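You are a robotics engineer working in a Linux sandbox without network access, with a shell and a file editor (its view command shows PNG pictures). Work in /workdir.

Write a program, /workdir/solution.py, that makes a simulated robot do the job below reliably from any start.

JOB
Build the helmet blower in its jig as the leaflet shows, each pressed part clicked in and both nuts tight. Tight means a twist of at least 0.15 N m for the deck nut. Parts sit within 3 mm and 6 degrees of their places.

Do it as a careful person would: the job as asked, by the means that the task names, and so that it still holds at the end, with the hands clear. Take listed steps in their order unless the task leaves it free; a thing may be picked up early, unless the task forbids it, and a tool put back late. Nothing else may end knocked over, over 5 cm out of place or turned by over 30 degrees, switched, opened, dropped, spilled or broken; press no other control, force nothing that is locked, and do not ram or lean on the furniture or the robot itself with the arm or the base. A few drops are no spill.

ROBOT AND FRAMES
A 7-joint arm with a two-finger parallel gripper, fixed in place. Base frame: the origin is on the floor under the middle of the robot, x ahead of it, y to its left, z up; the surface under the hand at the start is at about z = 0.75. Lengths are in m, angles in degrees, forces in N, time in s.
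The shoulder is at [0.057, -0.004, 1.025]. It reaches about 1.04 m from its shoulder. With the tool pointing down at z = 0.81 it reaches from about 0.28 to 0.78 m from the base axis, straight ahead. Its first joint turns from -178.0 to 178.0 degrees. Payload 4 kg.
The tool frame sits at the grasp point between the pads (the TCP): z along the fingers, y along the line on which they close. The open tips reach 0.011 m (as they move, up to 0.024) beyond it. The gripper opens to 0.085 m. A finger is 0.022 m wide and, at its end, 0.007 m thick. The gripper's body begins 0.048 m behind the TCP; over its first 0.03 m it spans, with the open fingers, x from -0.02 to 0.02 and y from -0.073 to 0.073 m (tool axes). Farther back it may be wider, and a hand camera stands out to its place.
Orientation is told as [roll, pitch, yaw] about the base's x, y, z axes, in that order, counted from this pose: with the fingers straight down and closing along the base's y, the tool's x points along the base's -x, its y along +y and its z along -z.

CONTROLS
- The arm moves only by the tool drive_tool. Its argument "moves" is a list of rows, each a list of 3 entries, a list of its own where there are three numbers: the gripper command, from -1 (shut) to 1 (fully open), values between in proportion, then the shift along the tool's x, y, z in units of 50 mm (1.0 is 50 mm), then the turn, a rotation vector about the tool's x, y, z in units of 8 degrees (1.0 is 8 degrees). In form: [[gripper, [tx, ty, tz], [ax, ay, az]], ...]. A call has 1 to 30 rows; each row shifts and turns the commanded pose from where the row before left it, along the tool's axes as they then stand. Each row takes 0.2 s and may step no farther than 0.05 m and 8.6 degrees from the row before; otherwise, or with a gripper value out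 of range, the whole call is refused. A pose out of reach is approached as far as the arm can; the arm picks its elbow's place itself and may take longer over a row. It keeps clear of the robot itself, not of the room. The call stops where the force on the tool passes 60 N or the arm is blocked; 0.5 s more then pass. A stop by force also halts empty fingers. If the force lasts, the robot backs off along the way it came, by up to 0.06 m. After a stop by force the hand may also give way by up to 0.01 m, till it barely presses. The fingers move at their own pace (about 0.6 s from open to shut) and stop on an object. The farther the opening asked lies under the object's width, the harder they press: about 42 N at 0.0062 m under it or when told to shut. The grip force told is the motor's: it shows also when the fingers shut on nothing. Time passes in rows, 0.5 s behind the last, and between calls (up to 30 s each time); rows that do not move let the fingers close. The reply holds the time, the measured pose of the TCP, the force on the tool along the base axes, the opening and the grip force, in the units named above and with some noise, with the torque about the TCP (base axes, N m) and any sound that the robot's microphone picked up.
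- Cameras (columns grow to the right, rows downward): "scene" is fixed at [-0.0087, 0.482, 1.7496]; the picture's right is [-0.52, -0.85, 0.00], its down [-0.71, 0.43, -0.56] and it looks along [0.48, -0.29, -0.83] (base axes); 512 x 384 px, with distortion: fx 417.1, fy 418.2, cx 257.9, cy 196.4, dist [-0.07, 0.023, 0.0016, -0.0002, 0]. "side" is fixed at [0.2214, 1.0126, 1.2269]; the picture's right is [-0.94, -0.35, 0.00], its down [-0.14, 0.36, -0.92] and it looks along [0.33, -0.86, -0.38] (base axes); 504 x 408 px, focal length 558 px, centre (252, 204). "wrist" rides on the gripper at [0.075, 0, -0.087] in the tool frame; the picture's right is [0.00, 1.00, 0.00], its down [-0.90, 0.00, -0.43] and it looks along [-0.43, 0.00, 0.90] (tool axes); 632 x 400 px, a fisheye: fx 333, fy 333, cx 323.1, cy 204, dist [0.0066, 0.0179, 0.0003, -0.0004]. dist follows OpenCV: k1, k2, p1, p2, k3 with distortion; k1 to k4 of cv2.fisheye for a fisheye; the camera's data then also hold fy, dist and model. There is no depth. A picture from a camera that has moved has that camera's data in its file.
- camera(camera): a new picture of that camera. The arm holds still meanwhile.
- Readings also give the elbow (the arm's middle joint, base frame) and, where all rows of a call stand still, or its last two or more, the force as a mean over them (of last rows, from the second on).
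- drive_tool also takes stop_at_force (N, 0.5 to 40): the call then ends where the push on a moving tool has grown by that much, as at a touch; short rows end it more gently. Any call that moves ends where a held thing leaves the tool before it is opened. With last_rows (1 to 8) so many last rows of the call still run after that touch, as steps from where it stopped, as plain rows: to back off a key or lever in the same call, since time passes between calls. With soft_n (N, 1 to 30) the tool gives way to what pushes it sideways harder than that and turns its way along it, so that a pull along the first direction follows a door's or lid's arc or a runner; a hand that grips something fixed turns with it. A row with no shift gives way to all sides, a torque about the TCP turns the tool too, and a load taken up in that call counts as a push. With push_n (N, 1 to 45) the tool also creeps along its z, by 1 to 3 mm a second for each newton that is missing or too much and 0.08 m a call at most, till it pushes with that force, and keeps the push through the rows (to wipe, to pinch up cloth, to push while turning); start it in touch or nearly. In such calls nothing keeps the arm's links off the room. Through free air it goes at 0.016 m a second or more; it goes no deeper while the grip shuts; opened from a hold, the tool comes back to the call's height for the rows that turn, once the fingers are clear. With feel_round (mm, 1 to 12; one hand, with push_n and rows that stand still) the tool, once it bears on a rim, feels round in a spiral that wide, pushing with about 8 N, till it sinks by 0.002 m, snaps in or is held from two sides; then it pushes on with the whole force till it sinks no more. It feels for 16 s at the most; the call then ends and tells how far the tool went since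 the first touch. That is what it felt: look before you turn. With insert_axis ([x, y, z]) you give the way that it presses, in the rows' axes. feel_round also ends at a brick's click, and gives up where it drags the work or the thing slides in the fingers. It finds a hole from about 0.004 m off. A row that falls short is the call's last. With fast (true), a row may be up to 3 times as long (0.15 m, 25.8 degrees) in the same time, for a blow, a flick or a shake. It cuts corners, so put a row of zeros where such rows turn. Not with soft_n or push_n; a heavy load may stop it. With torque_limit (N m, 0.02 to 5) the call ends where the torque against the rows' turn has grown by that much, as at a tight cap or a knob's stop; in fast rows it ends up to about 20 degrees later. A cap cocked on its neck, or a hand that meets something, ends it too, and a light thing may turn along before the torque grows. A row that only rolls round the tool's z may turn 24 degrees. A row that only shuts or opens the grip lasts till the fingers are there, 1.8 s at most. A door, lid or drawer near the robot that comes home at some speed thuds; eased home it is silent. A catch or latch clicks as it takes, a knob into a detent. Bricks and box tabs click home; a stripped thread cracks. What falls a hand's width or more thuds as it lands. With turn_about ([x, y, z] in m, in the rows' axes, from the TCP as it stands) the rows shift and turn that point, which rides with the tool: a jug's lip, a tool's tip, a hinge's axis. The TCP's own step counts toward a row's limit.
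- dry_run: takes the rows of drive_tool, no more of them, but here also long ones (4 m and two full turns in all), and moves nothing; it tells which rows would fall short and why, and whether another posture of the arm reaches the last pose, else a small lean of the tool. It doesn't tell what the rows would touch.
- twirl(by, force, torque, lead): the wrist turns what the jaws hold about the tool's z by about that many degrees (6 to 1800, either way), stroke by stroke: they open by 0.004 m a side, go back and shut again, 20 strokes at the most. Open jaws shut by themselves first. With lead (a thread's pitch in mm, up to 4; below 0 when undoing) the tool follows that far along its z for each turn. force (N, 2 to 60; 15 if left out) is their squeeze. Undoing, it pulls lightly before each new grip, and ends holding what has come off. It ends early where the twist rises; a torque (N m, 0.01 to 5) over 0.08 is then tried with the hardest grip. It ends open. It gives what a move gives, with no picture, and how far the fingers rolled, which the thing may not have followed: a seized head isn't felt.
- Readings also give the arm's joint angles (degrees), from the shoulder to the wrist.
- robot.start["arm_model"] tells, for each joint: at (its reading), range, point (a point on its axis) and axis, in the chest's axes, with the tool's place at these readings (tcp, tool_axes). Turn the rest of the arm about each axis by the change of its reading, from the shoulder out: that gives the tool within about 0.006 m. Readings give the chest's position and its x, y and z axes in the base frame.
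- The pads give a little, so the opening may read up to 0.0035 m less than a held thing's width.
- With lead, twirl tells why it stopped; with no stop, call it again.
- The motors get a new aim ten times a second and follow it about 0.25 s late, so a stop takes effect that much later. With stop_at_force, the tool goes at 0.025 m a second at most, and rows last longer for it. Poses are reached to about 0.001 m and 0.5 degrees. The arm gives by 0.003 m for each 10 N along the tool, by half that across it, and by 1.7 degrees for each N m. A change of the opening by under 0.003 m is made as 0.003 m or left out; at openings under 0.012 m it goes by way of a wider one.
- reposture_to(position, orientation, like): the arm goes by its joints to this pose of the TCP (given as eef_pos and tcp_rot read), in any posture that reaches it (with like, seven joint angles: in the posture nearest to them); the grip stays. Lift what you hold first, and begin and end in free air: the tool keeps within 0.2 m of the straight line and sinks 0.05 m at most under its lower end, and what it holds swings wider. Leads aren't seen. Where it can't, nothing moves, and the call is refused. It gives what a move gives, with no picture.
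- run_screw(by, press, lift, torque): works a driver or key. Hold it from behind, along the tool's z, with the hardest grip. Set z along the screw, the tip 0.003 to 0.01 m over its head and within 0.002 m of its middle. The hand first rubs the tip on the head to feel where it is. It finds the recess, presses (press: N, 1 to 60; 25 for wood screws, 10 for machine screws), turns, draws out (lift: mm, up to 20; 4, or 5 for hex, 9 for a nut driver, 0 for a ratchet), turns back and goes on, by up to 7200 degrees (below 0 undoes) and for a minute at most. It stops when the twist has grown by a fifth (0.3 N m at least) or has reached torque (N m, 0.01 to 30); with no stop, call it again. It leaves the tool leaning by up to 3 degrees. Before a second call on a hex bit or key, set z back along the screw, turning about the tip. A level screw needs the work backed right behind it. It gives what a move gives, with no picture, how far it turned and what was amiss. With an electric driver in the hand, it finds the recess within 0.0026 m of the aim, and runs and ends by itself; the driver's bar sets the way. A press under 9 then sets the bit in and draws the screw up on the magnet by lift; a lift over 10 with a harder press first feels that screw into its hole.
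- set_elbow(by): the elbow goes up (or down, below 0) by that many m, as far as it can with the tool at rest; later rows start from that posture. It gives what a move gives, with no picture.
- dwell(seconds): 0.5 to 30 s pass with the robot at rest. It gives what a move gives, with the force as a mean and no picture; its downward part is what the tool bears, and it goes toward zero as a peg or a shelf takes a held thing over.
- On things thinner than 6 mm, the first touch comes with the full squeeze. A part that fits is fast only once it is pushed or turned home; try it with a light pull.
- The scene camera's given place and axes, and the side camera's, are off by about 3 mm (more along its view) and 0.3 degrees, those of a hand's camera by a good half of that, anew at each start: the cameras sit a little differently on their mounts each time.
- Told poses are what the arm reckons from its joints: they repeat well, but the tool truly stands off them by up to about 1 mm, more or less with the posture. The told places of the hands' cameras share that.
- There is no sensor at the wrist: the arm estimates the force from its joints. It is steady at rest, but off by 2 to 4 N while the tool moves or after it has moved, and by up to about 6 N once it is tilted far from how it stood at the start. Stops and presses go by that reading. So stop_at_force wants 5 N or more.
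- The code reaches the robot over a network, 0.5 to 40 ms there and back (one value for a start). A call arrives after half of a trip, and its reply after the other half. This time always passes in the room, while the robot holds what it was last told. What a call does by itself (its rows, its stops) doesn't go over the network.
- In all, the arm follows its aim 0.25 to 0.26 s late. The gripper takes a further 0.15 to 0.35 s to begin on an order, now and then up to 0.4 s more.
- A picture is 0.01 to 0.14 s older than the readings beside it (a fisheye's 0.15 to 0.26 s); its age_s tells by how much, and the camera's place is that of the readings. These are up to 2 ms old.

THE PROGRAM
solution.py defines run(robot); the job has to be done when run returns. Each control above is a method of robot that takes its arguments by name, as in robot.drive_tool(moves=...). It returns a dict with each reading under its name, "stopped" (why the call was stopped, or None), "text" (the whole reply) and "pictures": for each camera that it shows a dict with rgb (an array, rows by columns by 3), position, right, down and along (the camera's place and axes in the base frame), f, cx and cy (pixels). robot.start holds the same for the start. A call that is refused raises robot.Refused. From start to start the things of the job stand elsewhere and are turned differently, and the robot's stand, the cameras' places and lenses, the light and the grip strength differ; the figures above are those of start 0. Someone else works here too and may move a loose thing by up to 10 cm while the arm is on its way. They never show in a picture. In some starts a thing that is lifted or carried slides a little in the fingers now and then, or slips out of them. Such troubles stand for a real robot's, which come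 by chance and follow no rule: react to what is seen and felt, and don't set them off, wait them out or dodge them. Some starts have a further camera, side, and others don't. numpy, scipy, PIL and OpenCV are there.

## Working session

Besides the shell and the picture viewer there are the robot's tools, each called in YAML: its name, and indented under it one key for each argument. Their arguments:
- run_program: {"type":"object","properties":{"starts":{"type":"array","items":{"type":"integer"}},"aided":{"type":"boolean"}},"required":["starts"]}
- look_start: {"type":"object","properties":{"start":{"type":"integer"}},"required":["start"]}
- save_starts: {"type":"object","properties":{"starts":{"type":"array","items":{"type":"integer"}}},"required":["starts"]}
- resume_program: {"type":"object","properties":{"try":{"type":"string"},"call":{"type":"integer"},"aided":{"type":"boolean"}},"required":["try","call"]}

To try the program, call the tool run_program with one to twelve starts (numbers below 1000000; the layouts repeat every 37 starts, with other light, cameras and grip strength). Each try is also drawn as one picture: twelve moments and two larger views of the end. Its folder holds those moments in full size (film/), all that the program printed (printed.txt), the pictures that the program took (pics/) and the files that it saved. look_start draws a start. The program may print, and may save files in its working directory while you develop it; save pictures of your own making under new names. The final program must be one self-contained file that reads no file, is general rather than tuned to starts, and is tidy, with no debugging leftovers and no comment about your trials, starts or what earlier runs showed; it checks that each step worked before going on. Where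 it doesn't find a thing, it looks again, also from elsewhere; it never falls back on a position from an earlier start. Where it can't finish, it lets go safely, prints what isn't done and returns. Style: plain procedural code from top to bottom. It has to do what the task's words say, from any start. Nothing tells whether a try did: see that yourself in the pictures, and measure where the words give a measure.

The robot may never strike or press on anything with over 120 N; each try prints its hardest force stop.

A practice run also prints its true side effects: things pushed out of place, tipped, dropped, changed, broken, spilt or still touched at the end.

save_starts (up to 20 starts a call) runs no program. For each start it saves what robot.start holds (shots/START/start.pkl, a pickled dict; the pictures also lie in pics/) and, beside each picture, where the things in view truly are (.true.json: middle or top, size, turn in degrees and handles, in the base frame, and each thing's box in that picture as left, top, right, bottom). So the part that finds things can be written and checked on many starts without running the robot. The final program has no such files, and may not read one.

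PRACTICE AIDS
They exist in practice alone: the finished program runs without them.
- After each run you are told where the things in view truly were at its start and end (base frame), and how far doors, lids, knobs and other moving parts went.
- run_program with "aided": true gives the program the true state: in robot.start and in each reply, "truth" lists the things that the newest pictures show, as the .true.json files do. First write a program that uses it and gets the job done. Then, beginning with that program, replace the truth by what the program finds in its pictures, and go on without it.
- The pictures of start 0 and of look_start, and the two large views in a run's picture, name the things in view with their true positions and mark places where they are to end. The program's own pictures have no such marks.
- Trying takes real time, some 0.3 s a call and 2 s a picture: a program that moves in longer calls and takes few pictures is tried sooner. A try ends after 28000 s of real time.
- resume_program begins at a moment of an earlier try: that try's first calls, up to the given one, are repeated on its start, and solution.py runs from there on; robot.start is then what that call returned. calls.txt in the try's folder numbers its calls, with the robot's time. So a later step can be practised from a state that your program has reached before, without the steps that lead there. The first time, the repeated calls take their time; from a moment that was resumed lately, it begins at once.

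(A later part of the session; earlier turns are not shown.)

```bash
cd /workdir && cat src/75_fit.py src/90_job.py dev/w_fmt.py dev/w_log.py dev/build.py dev/lg.sh
```

```text
# ---------------------------------------------------------------- fitting parts

CLICKS_IN = ("motor", "fan", "timer", "cutout", "wheel", "duct", "guard", "prop")
NUT_RESTS = 0.006


def line_up(part):
    """Brings the held part just over its seat, by what one picture shows of both. Returns the seated tool pose."""
    host, P = named(part.host), S.plan.P
    if not move(raised(tool_for(P), part.depth + 0.005), step=0.005, settle=2, stop_at_force=8):
        move(raised(S.aim, 0.004), settle=2)
    view = look()
    follow_slide(view)
    blockers = blockers_near(P[:3, 3], [host.name]) + [(S.tool @ S.hold, SHAPES[part.kind]["solids"])]
    T, share = fit(SHAPES[host.kind], host.T, [view], leeway((1, 1, 0.1), (0.01, 0.01, 0.2)), blockers, (3, 2, 1.5, 1.5))
    log("host", round(share, 2), small(inv(host.T) @ T))  #D
    return tool_for(T @ inv(host.T) @ P if share > 0.25 else P)


def over_seat(goal):
    return S.tool[2, 3] - goal[2, 3]


def enter(part, attempt):
    """Lowers the held part into its seat till it bears. Returns the seated tool pose, or None if it stays on the rim."""
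    goal = line_up(part)
    move(raised(goal, part.depth + 0.002), settle=1)
    log("lined", small(inv(raised(goal, part.depth + 0.002)) @ S.tool), against_truth(part, S.tool @ S.hold))  #D
    move(raised(goal, NUT_RESTS - 0.0025 if part.kind == "nut" else -0.001), step=0.0015, settle=1, stop_at_force=6)
    log("entered", round(over_seat(goal) / MM, 1), "of", part.depth / MM, small(inv(goal) @ S.tool), S.reply["ft_force"], bool(S.reply["stopped"]), S.clicked, against_truth(part, S.tool @ S.hold))  #D
    if over_seat(goal) > part.depth - 0.0015:
        drive([S.aim] * 2, push_n=8, feel_round=2.5 + attempt, insert_axis=(-S.tool[2, :3]).tolist())
        log("felt", round(over_seat(goal) / MM, 1), small(inv(goal) @ S.tool), S.reply["text"].split("\n")[-2:], S.clicked, against_truth(part, S.tool @ S.hold))  #D
    if over_seat(goal) > part.depth - 0.0015:
        return None
    return raised(S.tool, -over_seat(goal))


def press_home(part, goal):
    """Pushes the part down, harder if it has to. Returns whether it clicked in, or lies on its seat."""
    for beyond in (0.006, 0.013) if part.kind in CLICKS_IN else (0.003,):
        if not S.clicked:
            lean_toward(raised(goal, -beyond))
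            log("pressed", beyond, round(over_seat(goal) / MM, 1), small(inv(goal) @ S.tool), S.reply["ft_force"], S.clicked, against_truth(part, S.tool @ S.hold))  #D
    lean_toward(raised(goal, over_seat(goal)), 0.01)
    log("eased", round(over_seat(goal) / MM, 1), small(inv(goal) @ S.tool), S.reply["ft_force"])  #D
    return S.clicked or over_seat(goal) < 0.0015


def insert(part):
    """Puts the held part into its seat and returns the tool pose there."""
    travel(raised(tool_for(S.plan.P), part.approach), settle=2)
    if part.kind == "deck":
        follow_slide(look())
        move(raised(tool_for(S.plan.P), part.approach))
    for attempt in range(3):
        S.clicked = False
        goal = enter(part, attempt)
        if goal is not None and (part.kind == "nut" or press_home(part, goal)):
            return goal
        move(raised(S.aim, part.depth + 0.006 - (over_seat(goal) if goal is not None else part.depth)), step=0.005)
    raise Trouble("the " + part.name + " does not go in")


def check_seat(part):
    """Looks whether the part that was let go sits where it should."""
    model, seat = SHAPES[part.kind], S.plan.P
    T, share = fit(model, seat, [look()], leeway((2, 2, 0.3), (1.5, 1.5, 2)), blockers_near(seat[:3, 3], [part.name]))
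    off = norm(apply(T, model["middle"]) - apply(seat, model["middle"]))
    log("seat", part.name, round(share, 2), round(off / MM, 1), small(inv(seat) @ T), S.clicked, against_truth(part, seat))  #D
    if not S.clicked and (share < 0.2 or off > 2.5 * MM or angle_between(T[:3, 2], UP) > 2.5):
        part.T = T
        raise Trouble("the " + part.name + " does not sit right")
    part.T, part.fixed = seat, True


def twist_felt():
    return S.reply["wrist_torque"][2]


def screw_down(part):
    """Runs a nut that rests on its stud down, stroke by stroke, and tightens it."""
    width, seat = S.plan.width, S.plan.P[2, 3]
    part.T, S.held = S.tool @ S.hold, None
    centre = part.T[:2, 3]
    set_opening(width + 0.007)
    for stroke in range(13):
        start = tool_at(np.r_[centre, seat + max(0.005, 0.009 - 0.0006 * stroke) + fingertip(width)], 119)
        if stroke:
            roll(lean_and_wrist(S.aim)[1] - 119)
        if not move(start, settle=1):
            raise Trouble("the hand can not turn round the " + part.name)
        set_opening(width - 0.0035)
        if abs(S.width - width) > 0.003:
            raise Trouble("the " + part.name + " is not between the fingers")
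        log("shut", stroke, round(S.width / MM, 1), S.reply["grip_force"], S.reply["ft_force"], twist_felt())  #D
        free = roll(238, torque_limit=0.3)
        log("stroke", round(lean_and_wrist(S.tool)[1]), free, S.reply["ft_force"], twist_felt(), S.reply["joint angles"], heard(), against_truth(part, S.plan.P))  #D
        set_opening(width + 0.007)
        if not free and stroke >= 5:
            break
    roll(lean_and_wrist(S.aim)[1] - 40)
    move(tool_at(np.r_[centre, seat + 0.005 + fingertip(width)], 40), settle=1)
    set_opening(0.0)
    log("hard", S.reply["grip_force"], twist_felt(), against_truth(part, S.plan.P))  #D
    for step in range(12):
        roll(5)
        log("tighten", round(lean_and_wrist(S.tool)[1], 1), twist_felt(), heard(), against_truth(part, S.plan.P))  #D
        if part.name == "left nut" and twist_felt() > 0.35:
            break
    set_opening(width + 0.007)
    part.T = S.plan.P
    move(raised(S.aim, height_to_clear(part, S.tool)), step=0.012, settle=2)


# ---------------------------------------------------------------- the job

def list_parts():
    """The leaflet's steps: each part, the part that takes it, its seat there and how deep it goes in (mm)."""
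    steps = [("motor", "motor", "base", (0, 0, FLOOR), 8), ("fan", "fan", "base", (0, 0, 35), 11)]
    steps += [(side + " filter", "filter", "base", (*at, FLOOR), 12) for side, at in zip(("right", "left"), SLOTS)]
    steps += [("timer", "timer", "base", (*TIMER_AT, FLOOR), 8), ("cutout", "cutout", "base", (*CUTOUT_AT, FLOOR), 8),
              ("deck", "deck", "base", (0, 0, RIM), 14)]
    steps += [(side + " nut", "nut", "deck", (*at, 44), 9) for side, at in zip(("right", "left"), STUDS)]
    steps += [("timer wheel", "wheel", "deck", (*TIMER_AT, 45), 10), ("heater ring", "heater", "deck", (0, 0, 44), 15),
              ("duct", "duct", "deck", (0, 0, 44), 15), ("guard", "guard", "duct", (0, 0, 82.3), 7.7)]
    steps += [("prop " + str(k + 1), "prop", "deck", (*at, 44), 9) for k, at in enumerate(CORNERS)]
    for name, kind, host, seat, depth in steps:
        part = new_part(name, kind)
        part.host, part.seat, part.depth = host, shift(*np.array(seat) * MM), depth * MM
        part.approach = {"deck": 65, "duct": 42}.get(kind, depth + 15) * MM


def look_round():
    """Finds the jig and the parts."""
    _, S.jig = guess_jig(make_view(S.robot.start["pictures"]["scene"]))
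    unwind(apply(S.jig, (-0.25, 0, 0)))
    views = survey(WHOLE_BENCH)
    S.jig = find_base(views)
    base = new_part("base", "base", S.jig, fixed=True)
    list_parts()
    calibrate()
    base.T = S.jig
    for view in views:
        view["T"] = view["told"] @ S.mount
    find_parts(views)
    if any(part.T is None for part in S.parts):
        find_parts(views + survey(WHOLE_BENCH_AGAIN, (-60, -120, -90)))
    log("found", [(p.name, p.T is not None and brief(p.T)) for p in S.parts if p.T is None])  #D


def loose_parts():
    return [part for part in S.parts if not part.fixed and part.T is not None]


def take_nearest(part):
    """Of the loose parts of one kind, lets the one nearest to the robot stand for this step."""
    alike = [other for other in loose_parts() if other.kind == part.kind]
    if alike:
        other = min(alike, key=lambda item: norm(item.T[:2, 3] - S.shoulder[:2]))
        for key in ("T", "parked", "last_seen"):
            vars(part)[key], vars(other)[key] = vars(other)[key], vars(part)[key]


def clear_a_neighbour(part):
    """Moves away one of the loose parts that stand nearest to this one."""
    skin = apply(part.T, SHAPES[part.kind]["skin"])
    near = [(gap(skin, [(other.T, SHAPES[other.kind])], 0.08), other) for other in loose_parts() if other is not part]
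    for far, other in sorted(near, key=lambda item: item[0]):
        if far < 0.08 and not other.parked:
            locate(other)
            plan = next_move(other, to_seat=False)
            log("plan neighbour", other.name, describe(plan))  #D
            if plan:
                pick_up(other, plan)
                put_down()
                return
    raise Stuck("the " + part.name + " can not be gripped where it is")


def advance(part):
    """One transfer toward the part's seat."""
    locate(part)
    plan = next_move(part)
    log("plan", part.name, describe(plan))  #D
    if plan is None:
        clear_a_neighbour(part)
        return
    pick_up(part, plan)
    if not plan.home:
        put_down()
        return
    insert(part)
    if part.kind == "nut":
        screw_down(part)
    else:
        let_go()
    check_seat(part)


def fit_part(part):
    take_nearest(part)
    hand_is_free = True
    for _ in range(12):
        try:
            if not hand_is_free:
                free_the_hand()
                hand_is_free = True
            advance(part)
        except Trouble as trouble:
            print(trouble)
            log("TROUBLE", trouble, S.reply["stopped"])  #D
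            hand_is_free = False
        if part.fixed:
            return
    raise Stuck("the " + part.name + " could not be fitted")


def build():
    for part in S.parts:
        checkpoint(part)  #D
        if not part.fixed:
            fit_part(part)


def run(robot):
    begin(robot)
    try:
        look_round()
        build()
    except (Stuck, Trouble) as reason:
        print("Not done:", reason)
        log("STUCK", reason)  #D
    move(within_reach(raised(S.aim, 0.1)))
    log("FINISHED", [p.name for p in S.parts if not p.fixed])  #D
# dev formatting helpers
def brief(T):
    J=inv(S.jig)@T; return f"({J[0,3]*1e3:.1f},{J[1,3]*1e3:.1f},{J[2,3]*1e3:.1f} yaw{heading(J[:2,0] if abs(J[2,2])>.7 else J[:2,2]):.1f} tilt{angle_between(J[:3,2],UP):.1f})"
def small(T):
    v=untwist(T)*np.r_[[1e3]*3,[57.3]*3]; return '['+' '.join(f'{a:.1f}' for a in v)+']'
def describe(p):
    if p is None: return None
    a,b=lean_and_wrist(p.T@p.G),lean_and_wrist(p.P@p.G); tip=apply(p.G,(0,0,fingertip(p.width)))
    return f"{'HOME' if p.home else 'park'} c{p.cost:.1f} w{p.width*1e3:.0f} tipz{tip[2]*1e3:.1f} m{p.margin*1e3:.0f}/{p.end_margin*1e3:.0f} lean{norm(a[0])*57.3:.0f}/{norm(b[0])*57.3:.0f} wrist{a[1]:.0f}/{b[1]:.0f}"+('' if p.home else ' to'+brief(p.P))
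TRUE_NAMES={'deck':'blower deck','duct':'air duct','prop':'liner prop','filter':'air filter','heater':'heater ring','guard':'nozzle guard','fan':'fan','timer':'timer','cutout':'thermal cutout','wheel':'timer wheel','motor':'fan motor','nut':'deck nut'}
def against_truth(part,T):
    tr=getattr(S.robot,'truth',None)
    if not tr: return ''
    c=apply(T,SHAPES[part.kind]['middle']); l=[t for t in (tr['things'] if isinstance(tr,dict) else tr) if t['name']==TRUE_NAMES[part.kind]]
    if not l: return 'T?'
    t=min(l,key=lambda t:norm(c-t['centre'])); e=(c-t['centre'])*1e3
    return f"T({e[0]:.1f},{e[1]:.1f},{e[2]:.1f} z{t.get('foot_top_z')} tilt{t.get('tilt')} yaw{t.get('yaw')})"
def debug(kind,g,f): log('find',kind,*[f"{a:.2f}/{b:.2f}"+(brief(T) if b>0.33 else '') for (a,_),(b,T) in zip(g,f)])
def heard(): return [l for l in S.reply['text'].split('\n') if l.startswith('heard')]
def checkpoint(part):
    pickle.dump({k:v for k,v in vars(S).items() if k not in('robot','reply')},open(f'state{S.robot.n}.pkl','wb')); log('CHECKPOINT',part.name)
# dev wrapper: logs calls and prints to log.txt, keeps the pose and opening of each look
import sys, time, pickle, traceback, builtins
np.set_printoptions(precision=2, suppress=True, linewidth=200)
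_run=run
class Spy:
    def __init__(s,r): s.r=r; s.start=r.start; s.Refused=r.Refused; s.n=0; s.looks=[]; s.f=open('calls_full.txt','w'); s.truth=r.start.get('truth')
    def __getattr__(s,name):
        def call(**kw):
            r=getattr(s.r,name)(**kw); s.n+=1
            if 'truth' in r: s.truth=r['truth']
            k={a:(b if a!='moves' else len(b)) for a,b in kw.items()}
            known=('t','eef_pos','tcp_rot','ft_force','wrist_torque','gripper_width','grip_force','joint angles')
            extra=[l for l in r.get('text','').split('\n') if l.split(':')[0] not in known+('elbow','chest position','chest axes',"joints allow a turn about the tool's z of")]
            s.f.write(f"{s.n} {name} {k} "+' '.join(str(r[a]) for a in known if a in r)+' | '+' ; '.join(extra)[:500]+'\n'); s.f.flush()
            if name=='camera' and kw['camera']=='wrist':
                s.looks.append(dict(call=s.n,tool=S.tool,width=S.width,mount=S.mount,jig=S.jig,hold=S.hold,held=S.held and S.held.name,parts=[dict(vars(p)) for p in S.parts],truth=s.truth)); pickle.dump(s.looks,open('looks.pkl','wb'))
            return r
        return call
def log(*a): builtins.print(f"[{S.robot.n} {S.reply['t']:.0f}s {time.time()-T0:.0f}r]",*a,file=LOG,flush=True)
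def run(robot):
    global LOG,T0
    T0=time.time(); LOG=open('log.txt','w')
    try: _run(Spy(robot))
    except BaseException: traceback.print_exc(file=LOG); LOG.flush(); builtins.print(traceback.format_exc()[-400:])
import glob,sys
s=''.join(open(f).read() for f in sorted(glob.glob('/workdir/src/*.py')))
if sys.argv[1:]==['final']: s=''.join(l for l in s.splitlines(True) if not l.rstrip().endswith('#D'))
else:
    for f in sys.argv[1:]: s+='\n\n'+open('/workdir/dev/'+f).read()
open('/workdir/solution.py','w').write(s); compile(s,'solution.py','exec'); print(s.count('\n'),'lines')
#!/bin/bash
# lg.sh run pattern
egrep "$2" /workdir/runs/$1/log.txt | sed "s/'chest position[^']*',\? \?//; s/'chest axes[^']*',\? \?//; s/np.float64//g; s/; the commanded pose is now the measured one//; s/it sank and bears again, or is held from two sides/SANK/; s/the tool went since the first touch/went/" | cut -c1-${3:-260}
```

```bash
cd /workdir && dev/lg.sh 011_start40 "CHECKPOINT|entered|felt|shut|stroke|hard|tighten|seat|TROUBLE|STUCK" 230 | awk '/CHECKPOINT right nut/{f=1} f' | head -60
```

```text
[253 442s 1214r] CHECKPOINT right nut
[288 503s 1336r] entered 5.5 of 9.0 [0.3 0.9 -5.5 0.1 -0.1 0.0] [-1.6, -0.2, 3.2] False False T(-0.3,-0.2,-0.2 z[0.824, 0.836] tilt0 yaw22.0)
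[291 512s 1350r] shut 0 22.0 18.0 [-0.2, -1.0, 0.3] 0.2
[292 515s 1368r] stroke -120 True [-4.0, -3.2, -1.9] 0.28 [-14.1, 54.7, 64.8, 86.5, -50.6, 71.5, -81.4] [] T(-1.3,0.0,-5.7 z[0.824, 0.836] tilt0 yaw143.0)
[296 523s 1382r] shut 1 20.4 16.9 [0.4, -1.7, -0.7] 0.17
[297 526s 1401r] stroke -119 True [-2.0, -1.4, -1.4] 0.23 [-14.4, 54.6, 64.6, 86.8, -50.9, 71.3, -80.5] [] T(-0.3,0.0,-4.7 z[0.823, 0.835] tilt0 yaw-99.0)
[301 534s 1417r] shut 2 21.6 17.9 [0.2, 0.2, 0.7] 0.05
[302 540s 1447r] stroke -119 True [-3.3, -2.5, -1.0] 0.06 [-14.4, 54.6, 64.5, 86.7, -50.8, 71.4, -80.8] [] T(-1.3,0.0,-3.7 z[0.822, 0.834] tilt0 yaw36.0)
[306 548s 1464r] shut 3 21.6 17.6 [0.1, 0.1, 0.3] 0.17
[307 551s 1485r] stroke -119 True [-3.4, -2.2, -0.4] 0.28 [-14.4, 54.6, 64.5, 86.9, -50.9, 71.2, -80.7] [] T(-1.3,0.0,-3.7 z[0.822, 0.834] tilt0 yaw171.0)
[311 559s 1499r] shut 4 21.6 17.5 [-0.7, -1.1, -1.3] 0.11
[312 563s 1518r] stroke -119 True [-1.8, -1.3, -1.0] -0.08 [-14.6, 54.5, 64.0, 86.8, -50.7, 71.0, -80.6] [] T(-1.3,0.0,-2.7 z[0.821, 0.833] tilt0 yaw-54.0)
[316 571s 1535r] shut 5 21.6 17.1 [-0.4, -1.5, 2.1] 0.16
[317 574s 1557r] stroke -119 True [-2.2, -2.6, -1.2] 0.09 [-14.7, 54.7, 64.0, 86.6, -50.7, 71.2, -80.9] [] T(-0.3,0.0,-2.7 z[0.82, 0.833] tilt0 yaw81.0)
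[321 582s 1575r] shut 6 21.6 17.7 [-0.2, 0.7, -1.4] 0.09
[322 587s 1603r] stroke -119 True [-1.5, -1.5, -1.6] 0.15 [-14.8, 54.6, 63.8, 86.6, -50.6, 71.2, -80.7] [] T(-0.3,0.0,-1.7 z[0.82, 0.832] tilt0 yaw-144.0)
[326 594s 1621r] shut 7 21.6 17.9 [0.8, -1.5, -2.3] 0.08
[327 598s 1640r] stroke -119 True [-0.6, -1.6, -1.2] 0.16 [-14.8, 54.6, 63.8, 86.8, -50.8, 71.1, -80.7] [] T(-0.3,0.0,-0.7 z[0.819, 0.832] tilt0 yaw-9.0)
[331 606s 1656r] shut 8 21.6 17.8 [-0.2, -0.2, -1.6] 0.18
[332 609s 1674r] stroke -119 True [-4.4, -2.2, -2.1] 0.17 [-14.8, 54.6, 63.8, 86.7, -50.7, 70.9, -80.8] [] T(-1.3,0.0,-0.7 z[0.818, 0.831] tilt0 yaw126.0)
[336 616s 1689r] shut 9 21.6 18.1 [-0.9, -0.3, -1.2] 0.13
[337 622s 1713r] stroke -119 True [-2.2, 0.2, 1.2] -0.02 [-14.7, 54.3, 63.5, 86.7, -50.2, 70.7, -81.1] [] T(-0.3,0.0,0.3 z[0.818, 0.83] tilt0 yaw18.0)
[341 630s 1728r] shut 10 21.6 17.3 [-0.5, -0.7, 0.1] 0.1
[342 637s 1756r] stroke -119 True [-1.0, -1.2, 1.0] 0.19 [-14.6, 54.4, 63.7, 86.8, -50.4, 70.8, -80.8] [] T(-0.3,0.0,0.3 z[0.818, 0.83] tilt0 yaw18.0)
[346 645s 1770r] shut 11 21.6 17.8 [-1.5, -1.0, -0.3] 0.27
[347 649s 1786r] stroke -119 True [2.1, -1.7, 0.7] 0.05 [-14.7, 54.1, 63.4, 87.0, -50.3, 70.4, -80.5] [] T(-0.3,0.0,0.3 z[0.818, 0.83] tilt0 yaw17.0)
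[351 657s 1802r] shut 12 21.6 17.1 [-0.6, -2.0, -0.2] 0.08
[352 658s 1809r] stroke 80 False [-1.3, -0.6, -1.1] 0.43 [-68.7, 47.2, -37.9, 84.3, 31.6, 59.4, 55.9] [] T(-0.3,0.0,0.3 z[0.818, 0.83] tilt0 yaw17.0)
[356 663s 1822r] hard 37.7 0.0 T(-0.3,0.0,0.3 z[0.818, 0.83] tilt0 yaw17.0)
[357 664s 1825r] tighten 35.6 0.35 [] T(-0.3,0.0,0.3 z[0.818, 0.83] tilt0 yaw13.0)
[358 665s 1829r] tighten 30.7 0.58 [] T(-0.3,0.0,0.3 z[0.818, 0.83] tilt0 yaw8.0)
[359 665s 1832r] tighten 25.7 0.57 [] T(-0.3,0.0,0.3 z[0.818, 0.83] tilt0 yaw5.0)
[360 666s 1834r] tighten 20.7 0.55 [] T(-0.3,0.0,0.3 z[0.818, 0.83] tilt0 yaw4.0)
[361 667s 1837r] tighten 15.2 0.26 [] T(-0.3,0.0,0.3 z[0.818, 0.83] tilt0 yaw4.0)
[362 667s 1840r] tighten 10.2 0.5 [] T(-0.3,0.0,0.3 z[0.818, 0.83] tilt0 yaw4.0)
[363 668s 1843r] tighten 5.4 0.28 [] T(-0.3,0.0,0.3 z[0.818, 0.83] tilt0 yaw4.0)
[364 669s 1845r] tighten -0.1 0.11 [] T(-0.3,0.0,0.3 z[0.818, 0.83] tilt0 yaw4.0)
[365 670s 1848r] tighten -5.0 0.22 [] T(-0.3,0.0,0.3 z[0.818, 0.83] tilt0 yaw4.0)
[366 670s 1851r] tighten -10.4 0.16 [] T(-0.3,0.0,0.3 z[0.818, 0.83] tilt0 yaw4.0)
[367 671s 1854r] tighten -15.0 0.19 [] T(-0.3,0.0,0.3 z[0.818, 0.83] tilt0 yaw4.0)
[368 672s 1857r] tighten -19.5 0.63 [] T(-0.3,0.0,0.3 z[0.818, 0.83] tilt0 yaw4.0)
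[371 674s 1865r] seat right nut 0.39 0.6 [0.3 0.1 -0.0 -2.0 1.4 0.0] False T(-0.3,0.0,0.3 z[0.818, 0.83] tilt0 yaw4.0)
[371 674s 1865r] CHECKPOINT left nut
[422 772s 2042r] STUCK the left nut can not be gripped where it is
```

```bash
cd /workdir && for s in 41 42 49 50; do echo == $s; dev/lg.sh 011_start$s "CHECKPOINT|entered|felt|stroke|hard|tighten|seat|TROUBLE|STUCK" 170 | awk '/CHECKPOINT right nut/{f=1} f' | sed 's/\[-\?[0-9.]*, -\?[0-9.]*, -\?[0-9.]*, -\?[0-9.]*, -\?[0-9.]*, -\?[0-9.]*, -\?[0-9.]*\]//' | head -30; done
```

```text
== 41
[326 567s 1523r] CHECKPOINT right nut
[343 597s 1579r] entered 5.5 of 9.0 [0.6 -0.6 -5.5 -0.0 -0.2 0.1] [-0.4, 0.1, 5.4] False False T(0.7,1.0,-0.3 z[0.824, 0.836] tilt0 yaw122.0)
[347 610s 1608r] stroke -119 True [-1.3, -2.3, -1.5] -0.07  [] T(-0.8,0.2,-6.9 z[0.825, 0.837] tilt1 yaw-112.0)
[352 621s 1639r] stroke -119 True [-0.3, -4.2, 0.3] -0.08  [] T(-0.8,0.2,-5.9 z[0.824, 0.836] tilt1 yaw23.0)
[357 631s 1666r] stroke -119 True [-1.3, -2.2, 0.2] -0.05  [] T(-0.8,0.2,-4.9 z[0.823, 0.836] tilt1 yaw158.0)
[362 643s 1701r] stroke -119 True [-1.9, -4.2, -0.4] -0.01  [] T(-0.8,0.2,-3.9 z[0.822, 0.834] tilt0 yaw-68.0)
[367 654s 1736r] stroke -119 True [-4.3, -4.5, 0.4] 0.02  [] T(-0.8,0.2,-3.9 z[0.822, 0.834] tilt1 yaw68.0)
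[372 666s 1775r] stroke -119 True [-0.8, -3.1, -1.1] 0.01  [] T(-0.8,0.2,-3.9 z[0.821, 0.834] tilt1 yaw-157.0)
[377 676s 1811r] stroke -119 True [-3.2, -4.0, -1.1] 0.03  [] T(-0.8,0.2,-2.9 z[0.821, 0.833] tilt1 yaw-22.0)
[382 688s 1848r] stroke -119 True [-1.7, -2.4, 0.1] 0.09  [] T(-0.8,0.2,-1.9 z[0.82, 0.833] tilt1 yaw113.0)
[387 699s 1883r] stroke -119 True [-2.5, -3.0, 1.1] -0.02  [] T(-0.8,0.2,-0.9 z[0.819, 0.832] tilt1 yaw-112.0)
[392 712s 1916r] stroke -119 True [-2.3, -1.6, 1.5] 0.17  [] T(0.2,1.2,0.1 z[0.818, 0.83] tilt0 yaw120.0)
[397 725s 1956r] stroke -119 True [-1.2, -2.2, 3.0] 0.04  [] T(0.2,1.2,0.1 z[0.818, 0.83] tilt0 yaw119.0)
[402 738s 1995r] stroke -119 True [-0.5, -1.5, 1.3] 0.27  [] T(0.2,1.2,0.1 z[0.818, 0.83] tilt0 yaw118.0)
[407 752s 2037r] stroke -118 True [1.3, -0.5, -1.3] 0.11  [] T(0.2,1.2,0.1 z[0.818, 0.83] tilt0 yaw117.0)
[411 759s 2052r] hard 37.0 0.07 T(0.2,1.2,0.1 z[0.818, 0.83] tilt0 yaw117.0)
[412 760s 2055r] tighten 35.3 0.07 [] T(0.2,1.2,0.1 z[0.818, 0.83] tilt0 yaw117.0)
[413 760s 2058r] tighten 30.0 0.08 [] T(0.2,1.2,0.1 z[0.818, 0.83] tilt0 yaw117.0)
[414 761s 2062r] tighten 25.1 -0.12 [] T(0.2,1.2,0.1 z[0.818, 0.83] tilt0 yaw117.0)
[415 762s 2066r] tighten 20.5 0.33 [] T(0.2,1.2,0.1 z[0.818, 0.83] tilt0 yaw117.0)
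[416 762s 2068r] tighten 15.7 0.44 [] T(0.2,1.2,0.1 z[0.818, 0.83] tilt0 yaw114.0)
[417 763s 2071r] tighten 10.9 0.42 [] T(0.2,1.2,0.1 z[0.818, 0.83] tilt0 yaw110.0)
[418 764s 2074r] tighten 5.9 0.47 [] T(0.2,1.2,0.1 z[0.818, 0.83] tilt0 yaw107.0)
[419 765s 2077r] tighten 0.7 0.55 [] T(0.2,1.2,0.1 z[0.818, 0.83] tilt0 yaw106.0)
[420 765s 2080r] tighten -4.3 0.32 [] T(0.2,1.2,0.1 z[0.818, 0.83] tilt0 yaw106.0)
[421 766s 2083r] tighten -9.4 0.35 [] T(0.2,1.2,0.1 z[0.818, 0.83] tilt0 yaw106.0)
[422 767s 2087r] tighten -14.5 0.22 [] T(0.2,1.2,0.1 z[0.818, 0.83] tilt0 yaw106.0)
[423 767s 2091r] tighten -19.7 0.09 [] T(0.2,1.2,0.1 z[0.818, 0.83] tilt0 yaw106.0)
[426 770s 2101r] seat right nut 0.43 0.2 [0.2 0.3 -0.1 2.8 0.1 -0.0] False T(0.2,1.2,0.1 z[0.818, 0.83] tilt0 yaw106.0)
[426 770s 2101r] TROUBLE the right nut does not sit right None
== 42
[234 405s 1149r] CHECKPOINT right nut
[251 435s 1217r] entered 5.6 of 9.0 [-0.0 -0.1 -5.6 -0.0 -0.3 0.1] [-0.8, 0.9, 3.5] False False T(0.0,0.1,0.5 z[0.824, 0.836] tilt0 yaw111.0)
[255 446s 1256r] stroke -119 True [-1.7, -0.9, -0.5] -0.04  [] T(-1.3,-1.0,-5.2 z[0.824, 0.836] tilt0 yaw-114.0)
[260 461s 1303r] stroke -119 True [1.6, 0.0, 0.0] -0.02  [] T(-0.3,-1.0,-4.2 z[0.823, 0.835] tilt0 yaw21.0)
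[265 473s 1340r] stroke -119 True [-1.6, 0.5, -0.1] 0.0  [] T(-1.3,-1.0,-4.2 z[0.823, 0.835] tilt0 yaw156.0)
[270 484s 1376r] stroke -119 True [-1.2, -0.6, -0.9] -0.04  [] T(-1.3,-1.0,-3.2 z[0.822, 0.834] tilt0 yaw-69.0)
[275 496s 1410r] stroke -119 True [-0.1, 1.2, 0.2] -0.08  [] T(-0.3,0.0,-3.2 z[0.822, 0.834] tilt0 yaw65.0)
[280 508s 1453r] stroke -119 True [0.7, -0.7, -0.8] -0.04  [] T(-1.3,-1.0,-2.2 z[0.82, 0.833] tilt0 yaw-159.0)
[285 520s 1496r] stroke -119 True [0.4, 0.4, -0.8] 0.05  [] T(-0.3,-1.0,-2.2 z[0.82, 0.833] tilt0 yaw-24.0)
[290 532s 1543r] stroke -119 True [-0.1, 0.2, -0.6] -0.14  [] T(-1.3,-1.0,-0.2 z[0.819, 0.831] tilt0 yaw111.0)
[295 545s 1593r] stroke -119 True [0.1, -0.4, -0.1] 0.07  [] T(-0.3,-1.0,-0.2 z[0.819, 0.831] tilt0 yaw-114.0)
[300 558s 1637r] stroke -119 True [-0.2, 0.6, 2.4] -0.1  [] T(-0.3,-1.0,0.8 z[0.818, 0.83] tilt0 yaw108.0)
[305 572s 1676r] stroke -119 True [-0.9, 1.3, 2.1] -0.05  [] T(-0.3,-1.0,0.8 z[0.818, 0.83] tilt0 yaw108.0)
[310 581s 1694r] stroke 84 False [-0.8, 1.2, 0.0] 0.04  [] T(-0.3,-1.0,0.8 z[0.818, 0.83] tilt0 yaw108.0)
[314 586s 1707r] hard 35.8 0.02 T(-0.3,-1.0,0.8 z[0.818, 0.83] tilt0 yaw108.0)
[315 586s 1711r] tighten 35.5 0.11 [] T(-0.3,-1.0,0.8 z[0.818, 0.83] tilt0 yaw108.0)
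[316 587s 1714r] tighten 30.3 0.15 [] T(-0.3,-1.0,0.8 z[0.818, 0.83] tilt0 yaw108.0)
[317 588s 1717r] tighten 25.4 -0.01 [] T(-0.3,-1.0,0.8 z[0.818, 0.83] tilt0 yaw108.0)
[318 589s 1719r] tighten 20.1 -0.09 [] T(-0.3,-1.0,0.8 z[0.818, 0.83] tilt0 yaw108.0)
[319 590s 1722r] tighten 15.3 0.0 [] T(-0.3,-1.0,0.8 z[0.818, 0.83] tilt0 yaw108.0)
[320 590s 1724r] tighten 10.8 0.3 [] T(-0.3,-1.0,0.8 z[0.818, 0.83] tilt0 yaw107.0)
[321 591s 1726r] tighten 5.9 0.32 [] T(-0.3,-1.0,0.8 z[0.818, 0.83] tilt0 yaw103.0)
[322 592s 1729r] tighten 1.0 0.38 [] T(-0.3,-1.0,0.8 z[0.818, 0.83] tilt0 yaw99.0)
[323 592s 1732r] tighten -4.5 0.28 [] T(-0.3,-1.0,0.8 z[0.818, 0.83] tilt0 yaw98.0)
[324 593s 1735r] tighten -9.2 0.26 [] T(-0.3,-1.0,0.8 z[0.818, 0.83] tilt0 yaw97.0)
[325 594s 1737r] tighten -14.3 0.25 [] T(-0.3,-1.0,0.8 z[0.818, 0.83] tilt0 yaw97.0)
[326 595s 1741r] tighten -19.5 0.19 [] T(-0.3,-1.0,0.8 z[0.818, 0.83] tilt0 yaw97.0)
[329 598s 1747r] seat right nut 0.43 0.6 [0.4 -0.2 -0.1 2.9 -2.0 -0.0] False T(-0.3,-1.0,0.8 z[0.818, 0.83] tilt0 yaw97.0)
[329 598s 1747r] TROUBLE the right nut does not sit right None
[344 620s 1796r] TROUBLE the arm did not get where it was sent stopped in row 8: the held thing left the tool
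== 49
[218 372s 1109r] CHECKPOINT right nut
[235 402s 1170r] entered 5.5 of 9.0 [-0.5 -1.4 -5.5 0.0 0.1 0.0] [1.8, 2.3, 4.7] False False T(0.7,1.8,-0.9 z[0.824, 0.836] tilt0 yaw62.0)
[239 414s 1207r] stroke -119 True [-1.1, -0.9, 0.2] 0.03  [] T(-1.1,0.3,-6.4 z[0.824, 0.836] tilt0 yaw-176.0)
[244 426s 1235r] stroke 25 False [-1.2, 0.8, 0.7] 0.04  [] T(-1.1,0.3,-5.4 z[0.823, 0.835] tilt0 yaw81.0)
[249 436s 1272r] stroke -23 False [-0.1, 0.4, 0.9] 0.16  [] T(-1.1,0.3,-5.4 z[0.823, 0.835] tilt0 yaw-58.0)
[254 447s 1308r] stroke -119 True [-0.4, -2.7, -0.4] -0.08  [] T(-1.1,0.3,-4.4 z[0.822, 0.834] tilt0 yaw71.0)
[259 458s 1347r] stroke -119 True [-1.9, -1.3, 0.7] -0.01  [] T(-2.1,0.3,-4.4 z[0.822, 0.834] tilt0 yaw-154.0)
[264 470s 1386r] stroke -119 True [1.4, -1.1, 0.3] -0.05  [] T(-1.1,0.3,-3.4 z[0.821, 0.833] tilt0 yaw-19.0)
[269 485s 1440r] stroke -112 False [-0.5, -1.7, 0.6] 0.14  [] T(-1.1,0.3,-2.4 z[0.82, 0.832] tilt0 yaw123.0)
[273 492s 1455r] hard 35.7 0.29 T(-1.1,0.3,-2.4 z[0.82, 0.832] tilt0 yaw123.0)
[274 493s 1459r] tighten 35.1 0.29 [] T(-1.1,0.3,-2.4 z[0.82, 0.832] tilt0 yaw118.0)
[275 493s 1463r] tighten 30.2 0.05 [] T(-1.1,0.3,-2.4 z[0.82, 0.832] tilt0 yaw113.0)
[276 494s 1466r] tighten 24.8 0.08 [] T(-1.1,0.3,-2.4 z[0.82, 0.832] tilt0 yaw108.0)
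[277 495s 1470r] tighten 20.0 0.16 [] T(-1.1,0.3,-2.4 z[0.82, 0.832] tilt0 yaw103.0)
[278 496s 1474r] tighten 15.0 0.26 [] T(-1.1,0.3,-2.4 z[0.82, 0.832] tilt0 yaw98.0)
[279 496s 1478r] tighten 10.1 0.21 [] T(-1.1,0.3,-2.4 z[0.82, 0.832] tilt0 yaw93.0)
[280 497s 1482r] tighten 5.1 0.23 [] T(-1.1,0.3,-2.4 z[0.82, 0.832] tilt0 yaw88.0)
[281 498s 1485r] tighten 0.1 0.14 [] T(-1.1,0.3,-2.4 z[0.82, 0.832] tilt0 yaw83.0)
[282 498s 1488r] tighten -4.9 0.02 [] T(-1.1,0.3,-2.4 z[0.82, 0.832] tilt0 yaw78.0)
[283 499s 1492r] tighten -10.2 0.09 [] T(-1.1,0.3,-2.4 z[0.82, 0.832] tilt0 yaw73.0)
[284 500s 1496r] tighten -15.2 -0.07 [] T(-1.1,0.3,-2.4 z[0.82, 0.832] tilt0 yaw68.0)
[285 501s 1500r] tighten -20.0 -0.11 [] T(-1.1,0.3,-2.4 z[0.82, 0.832] tilt0 yaw63.0)
[288 504s 1510r] seat right nut 0.45 2.0 [0.4 -1.8 -0.1 1.5 0.3 -0.0] False T(-1.1,0.3,-2.4 z[0.82, 0.832] tilt0 yaw63.0)
[288 504s 1510r] CHECKPOINT left nut
[305 533s 1566r] entered 8.6 of 9.0 [0.3 -0.4 -8.6 0.1 -0.1 -0.1] [-0.2, 0.6, 1.1] True False T(0.2,2.3,-0.7 z[0.827, 0.839] tilt0 yaw-41.0)
[306 550s 1642r] felt 4.5 [-0.3 -0.5 -4.5 0.8 0.3 0.7] [] False T(0.6,1.7,-1.8 z[0.824, 0.836] tilt0 yaw-39.0)
[309 558s 1667r] TROUBLE the hand can not turn round the left nut None
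[315 566s 1687r] TROUBLE the arm did not get where it was sent None
[321 573s 1695r] TROUBLE the arm did not get where it was sent None
[327 579s 1703r] TROUBLE the arm did not get where it was sent None
== 50
[266 464s 1258r] CHECKPOINT right nut
[283 494s 1318r] entered 4.3 of 9.0 [0.3 -0.0 -4.3 0.1 -0.0 0.1] [0.0, -0.4, 3.9] False False T(-0.6,-0.3,-0.6 z[0.824, 0.836] tilt0 yaw-101.0)
[287 506s 1354r] stroke -46 False [-0.8, 0.6, 1.8] -0.03  [] T(0.3,0.3,-3.9 z[0.823, 0.835] tilt0 yaw99.0)
[292 517s 1387r] stroke -119 True [-2.2, 0.6, 0.6] -0.1  [] T(-0.7,0.3,-3.9 z[0.823, 0.835] tilt0 yaw-140.0)
[297 530s 1428r] stroke -119 True [-1.5, -0.6, -0.4] -0.1  [] T(-0.7,0.3,-2.9 z[0.822, 0.834] tilt0 yaw-20.0)
[302 541s 1466r] stroke -119 True [-1.0, 0.4, 0.9] -0.14  [] T(-0.7,0.3,-2.9 z[0.822, 0.834] tilt0 yaw115.0)
[307 553s 1505r] stroke -119 True [-3.8, 1.4, 0.0] -0.04  [] T(-0.7,-0.7,-1.9 z[0.821, 0.833] tilt0 yaw-110.0)
[312 564s 1544r] stroke -119 True [0.2, -0.2, 0.6] 0.0  [] T(-0.7,0.3,-1.9 z[0.821, 0.833] tilt0 yaw25.0)
[317 576s 1587r] stroke -119 True [-1.7, 1.0, 0.9] -0.18  [] T(-1.7,0.3,-0.9 z[0.82, 0.832] tilt0 yaw160.0)
[322 587s 1629r] stroke -119 True [-2.9, -0.4, -0.8] -0.07  [] T(-1.7,-0.7,0.1 z[0.819, 0.831] tilt0 yaw-64.0)
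[327 600s 1673r] stroke -119 True [-1.0, 0.3, 0.1] 0.08  [] T(-0.7,0.3,0.1 z[0.819, 0.831] tilt0 yaw71.0)
[332 612s 1719r] stroke -119 True [0.5, 0.2, -1.6] 0.08  [] T(-0.7,-0.7,1.1 z[0.818, 0.83] tilt0 yaw-103.0)
[337 624s 1748r] stroke -119 True [-2.0, 1.6, 1.7] 0.09  [] T(0.3,-0.7,1.1 z[0.818, 0.83] tilt0 yaw-104.0)
[342 633s 1765r] stroke 103 False [-2.1, 0.5, 1.2] 0.04  [] T(-0.7,-0.7,1.1 z[0.818, 0.83] tilt0 yaw-104.0)
[346 638s 1775r] hard 37.7 0.01 T(-0.7,-0.7,1.1 z[0.818, 0.83] tilt0 yaw-104.0)
[347 639s 1778r] tighten 35.4 0.07 [] T(-0.7,-0.7,1.1 z[0.818, 0.83] tilt0 yaw-104.0)
[348 640s 1781r] tighten 30.2 0.01 [] T(-0.7,-0.7,1.1 z[0.818, 0.83] tilt0 yaw-104.0)
[349 640s 1785r] tighten 25.2 -0.11 [] T(-0.7,0.3,1.1 z[0.818, 0.83] tilt0 yaw-103.0)
[350 641s 1789r] tighten 20.7 0.24 [] T(0.3,0.3,1.1 z[0.818, 0.83] tilt0 yaw-104.0)
[351 642s 1792r] tighten 16.0 0.12 [] T(0.3,0.3,1.1 z[0.818, 0.83] tilt0 yaw-108.0)
[352 643s 1796r] tighten 10.7 0.26 [] T(0.3,-0.7,1.1 z[0.818, 0.83] tilt0 yaw-112.0)
[353 643s 1800r] tighten 6.2 0.35 [] T(0.3,-0.7,1.1 z[0.818, 0.83] tilt0 yaw-116.0)
[354 644s 1803r] tighten 1.0 0.28 [] T(0.3,-0.7,1.1 z[0.818, 0.83] tilt0 yaw-117.0)
[355 645s 1805r] tighten -3.9 0.19 [] T(0.3,-0.7,1.1 z[0.818, 0.83] tilt0 yaw-117.0)
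[356 646s 1808r] tighten -9.4 0.28 [] T(0.3,-0.7,1.1 z[0.818, 0.83] tilt0 yaw-117.0)
[357 646s 1811r] tighten -14.2 0.09 [] T(0.3,-0.7,1.1 z[0.818, 0.83] tilt0 yaw-117.0)
[358 647s 1816r] tighten -19.4 0.03 [] T(0.3,-0.7,1.1 z[0.818, 0.83] tilt0 yaw-117.0)
[361 650s 1823r] seat right nut 0.48 1.2 [0.8 -0.6 -0.0 1.6 1.3 -0.0] False T(0.3,-0.7,1.1 z[0.818, 0.83] tilt0 yaw-117.0)
[361 650s 1823r] CHECKPOINT left nut
[374 674s 1865r] TROUBLE the arm did not get where it was sent stopped in row 13: the held thing left the tool
```

```bash
cd /workdir && ls runs/011_start40 | head -30; ls runs/011_start40/film; tail -20 runs/011_start40/printed.txt | cut -c1-300; sed -n '352,372p' runs/011_start40/calls_full.txt | cut -c1-420
```

```text
calls.txt
calls_full.txt
film
film.png
log.txt
looks.pkl
pics
printed.txt
solution.py
state106.pkl
state128.pkl
state186.pkl
state229.pkl
state253.pkl
state371.pkl
state38.pkl
state61.pkl
state84.pkl
00_0s.png
01_25s.png
02_49s.png
03_115s.png
04_149s.png
05_188s.png
06_245s.png
07_307s.png
08_383s.png
09_526s.png
10_655s.png
11_779s.png
Not done: the left nut can not be gripped where it is
352 drive_tool {'moves': 10, 'torque_limit': 0.3} 658.2 [0.4172, -0.3908, 0.8469] [0.1, 0.0, -147.5] [-1.3, -0.6, -1.1] [0.09, -0.27, 0.43] 0.0211 17.6 [-68.7, 47.2, -37.9, 84.3, 31.6, 59.4, 55.9] | stopped in row 2: the torque grew by the amount asked; the commanded pose is now the measured one
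353 drive_tool {'moves': 3} 659.7 [0.4172, -0.3908, 0.847] [0.0, 0.0, -147.5] [-1.0, -0.9, -1.1] [0.12, -0.28, 0.28] 0.0293 0.1 [-68.7, 47.2, -37.9, 84.3, 31.6, 59.4, 55.9] | mean force: [-0.98, -0.69, -1.18]
354 drive_tool {'moves': 2} 660.8 [0.4169, -0.3915, 0.847] [0.1, 0.0, 171.9] [-0.1, -0.4, -0.5] [-0.08, -0.15, 0.0] 0.0293 0.0 [-51.3, 41.3, -6.0, 85.1, 5.0, 53.8, 35.7] | 
355 drive_tool {'moves': 2} 661.6 [0.4159, -0.3912, 0.8474] [-0.1, 0.1, 172.1] [-0.4, -1.5, -1.3] [0.14, -0.31, -0.03] 0.0293 0.1 [-51.6, 41.2, -6.3, 85.2, 5.0, 53.9, 36.0] | 
356 drive_tool {'moves': 3} 663.1 [0.416, -0.3911, 0.8476] [0.0, 0.0, 172.2] [-0.2, -0.9, -1.1] [0.1, -0.34, 0.0] 0.0204 37.7 [-51.6, 41.2, -6.3, 85.2, 5.1, 53.9, 36.0] | mean force: [-0.24, -1.18, -1.26]
357 drive_tool {'moves': 1} 663.9 [0.416, -0.391, 0.8476] [0.0, 0.0, 167.9] [-1.0, -0.5, -1.3] [-0.18, -0.43, 0.35] 0.0204 38.1 [-50.9, 41.1, -5.1, 85.3, 4.1, 53.8, 32.4] | 
358 drive_tool {'moves': 1} 664.6 [0.4161, -0.391, 0.8476] [0.0, 0.0, 163.0] [-1.1, -1.0, -2.6] [0.06, -0.51, 0.58] 0.0209 38.2 [-50.1, 41.0, -3.8, 85.3, 3.0, 53.8, 28.5] | 
359 drive_tool {'moves': 1} 665.3 [0.4162, -0.391, 0.8476] [-0.1, 0.0, 158.0] [-0.7, -1.9, -0.1] [0.15, -0.4, 0.57] 0.0209 38.1 [-49.3, 40.9, -2.5, 85.3, 1.9, 53.8, 24.4] | 
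360 drive_tool {'moves': 1} 666.0 [0.4163, -0.391, 0.8476] [-0.1, 0.0, 153.0] [-1.4, -2.0, -1.4] [0.1, -0.4, 0.55] 0.0211 37.8 [-48.5, 40.9, -1.1, 85.3, 0.8, 53.8, 20.2] | 
361 drive_tool {'moves': 1} 666.7 [0.4163, -0.391, 0.8475] [-0.2, 0.0, 147.5] [-0.1, -0.8, -1.7] [0.03, -0.37, 0.26] 0.0216 37.9 [-47.7, 40.9, 0.3, 85.4, -0.5, 53.8, 15.7] | 
362 drive_tool {'moves': 1} 667.4 [0.4164, -0.391, 0.8475] [-0.2, 0.0, 142.5] [0.0, -0.9, -1.0] [0.13, -0.22, 0.5] 0.022 37.8 [-46.9, 40.8, 1.7, 85.4, -1.6, 53.8, 11.7] | 
363 drive_tool {'moves': 1} 668.1 [0.4164, -0.391, 0.8475] [-0.2, 0.1, 137.7] [-0.6, -2.4, -0.4] [0.18, -0.44, 0.28] 0.022 37.3 [-46.2, 40.8, 3.0, 85.5, -2.7, 53.8, 7.7] | 
364 drive_tool {'moves': 1} 668.8 [0.4165, -0.3909, 0.8476] [0.0, -0.4, 132.2] [-1.4, -1.1, -0.6] [0.13, -0.45, 0.11] 0.0216 38.1 [-45.1, 41.1, 4.6, 85.0, -3.7, 54.5, 2.9] | 
365 drive_tool {'moves': 1} 669.5 [0.4169, -0.3914, 0.8475] [0.1, -0.1, 127.3] [0.1, -0.6, -1.1] [-0.05, -0.38, 0.22] 0.0216 37.9 [-44.2, 41.0, 6.0, 85.2, -4.7, 54.2, -1.3] | 
366 drive_tool {'moves': 1} 670.2 [0.4167, -0.3912, 0.8475] [-0.1, -0.2, 121.9] [0.2, 0.5, -1.6] [-0.11, -0.45, 0.16] 0.0209 38.1 [-43.5, 41.0, 7.3, 85.3, -6.0, 54.2, -5.5] | 
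367 drive_tool {'moves': 1} 670.9 [0.4167, -0.3912, 0.8476] [-0.1, -0.2, 117.3] [-0.1, -1.0, -1.3] [0.16, -0.27, 0.19] 0.0204 37.6 [-42.8, 41.0, 8.5, 85.3, -7.1, 54.3, -9.2] | 
368 drive_tool {'moves': 1} 671.6 [0.4167, -0.3912, 0.8476] [-0.1, -0.2, 112.8] [-1.5, -0.4, -1.5] [-0.04, -0.48, 0.63] 0.0209 37.8 [-42.1, 41.0, 9.7, 85.4, -8.0, 54.4, -13.0] | 
369 drive_tool {'moves': 3} 673.1 [0.4165, -0.3914, 0.8475] [-0.1, -0.2, 112.0] [-0.2, -0.5, -1.3] [-0.11, -0.23, 0.22] 0.0295 0.0 [-42.0, 41.0, 9.9, 85.4, -8.2, 54.4, -13.6] | mean force: [-0.71, -0.32, -1.46]
370 drive_tool {'moves': 4} 674.4 [0.4165, -0.3911, 0.865] [-0.1, -0.1, 112.0] [0.0, -1.5, -2.5] [0.16, -0.3, 0.04] 0.0295 0.1 [-41.9, 39.6, 10.2, 84.4, -8.0, 56.7, -13.8] | mean force: [-0.09, -1.38, -2.54]
371 camera {'camera': 'wrist'}  | taken
372 drive_tool {'moves': 3} 676.2 [0.4165, -0.3911, 0.8649] [-0.1, -0.1, 112.0] [-0.1, -1.5, -2.5] [0.17, -0.32, 0.03] 0.0608 0.0 [-41.9, 39.6, 10.2, 84.4, -8.0, 56.7, -13.8] | mean force: [-0.06, -1.57, -2.52]
```

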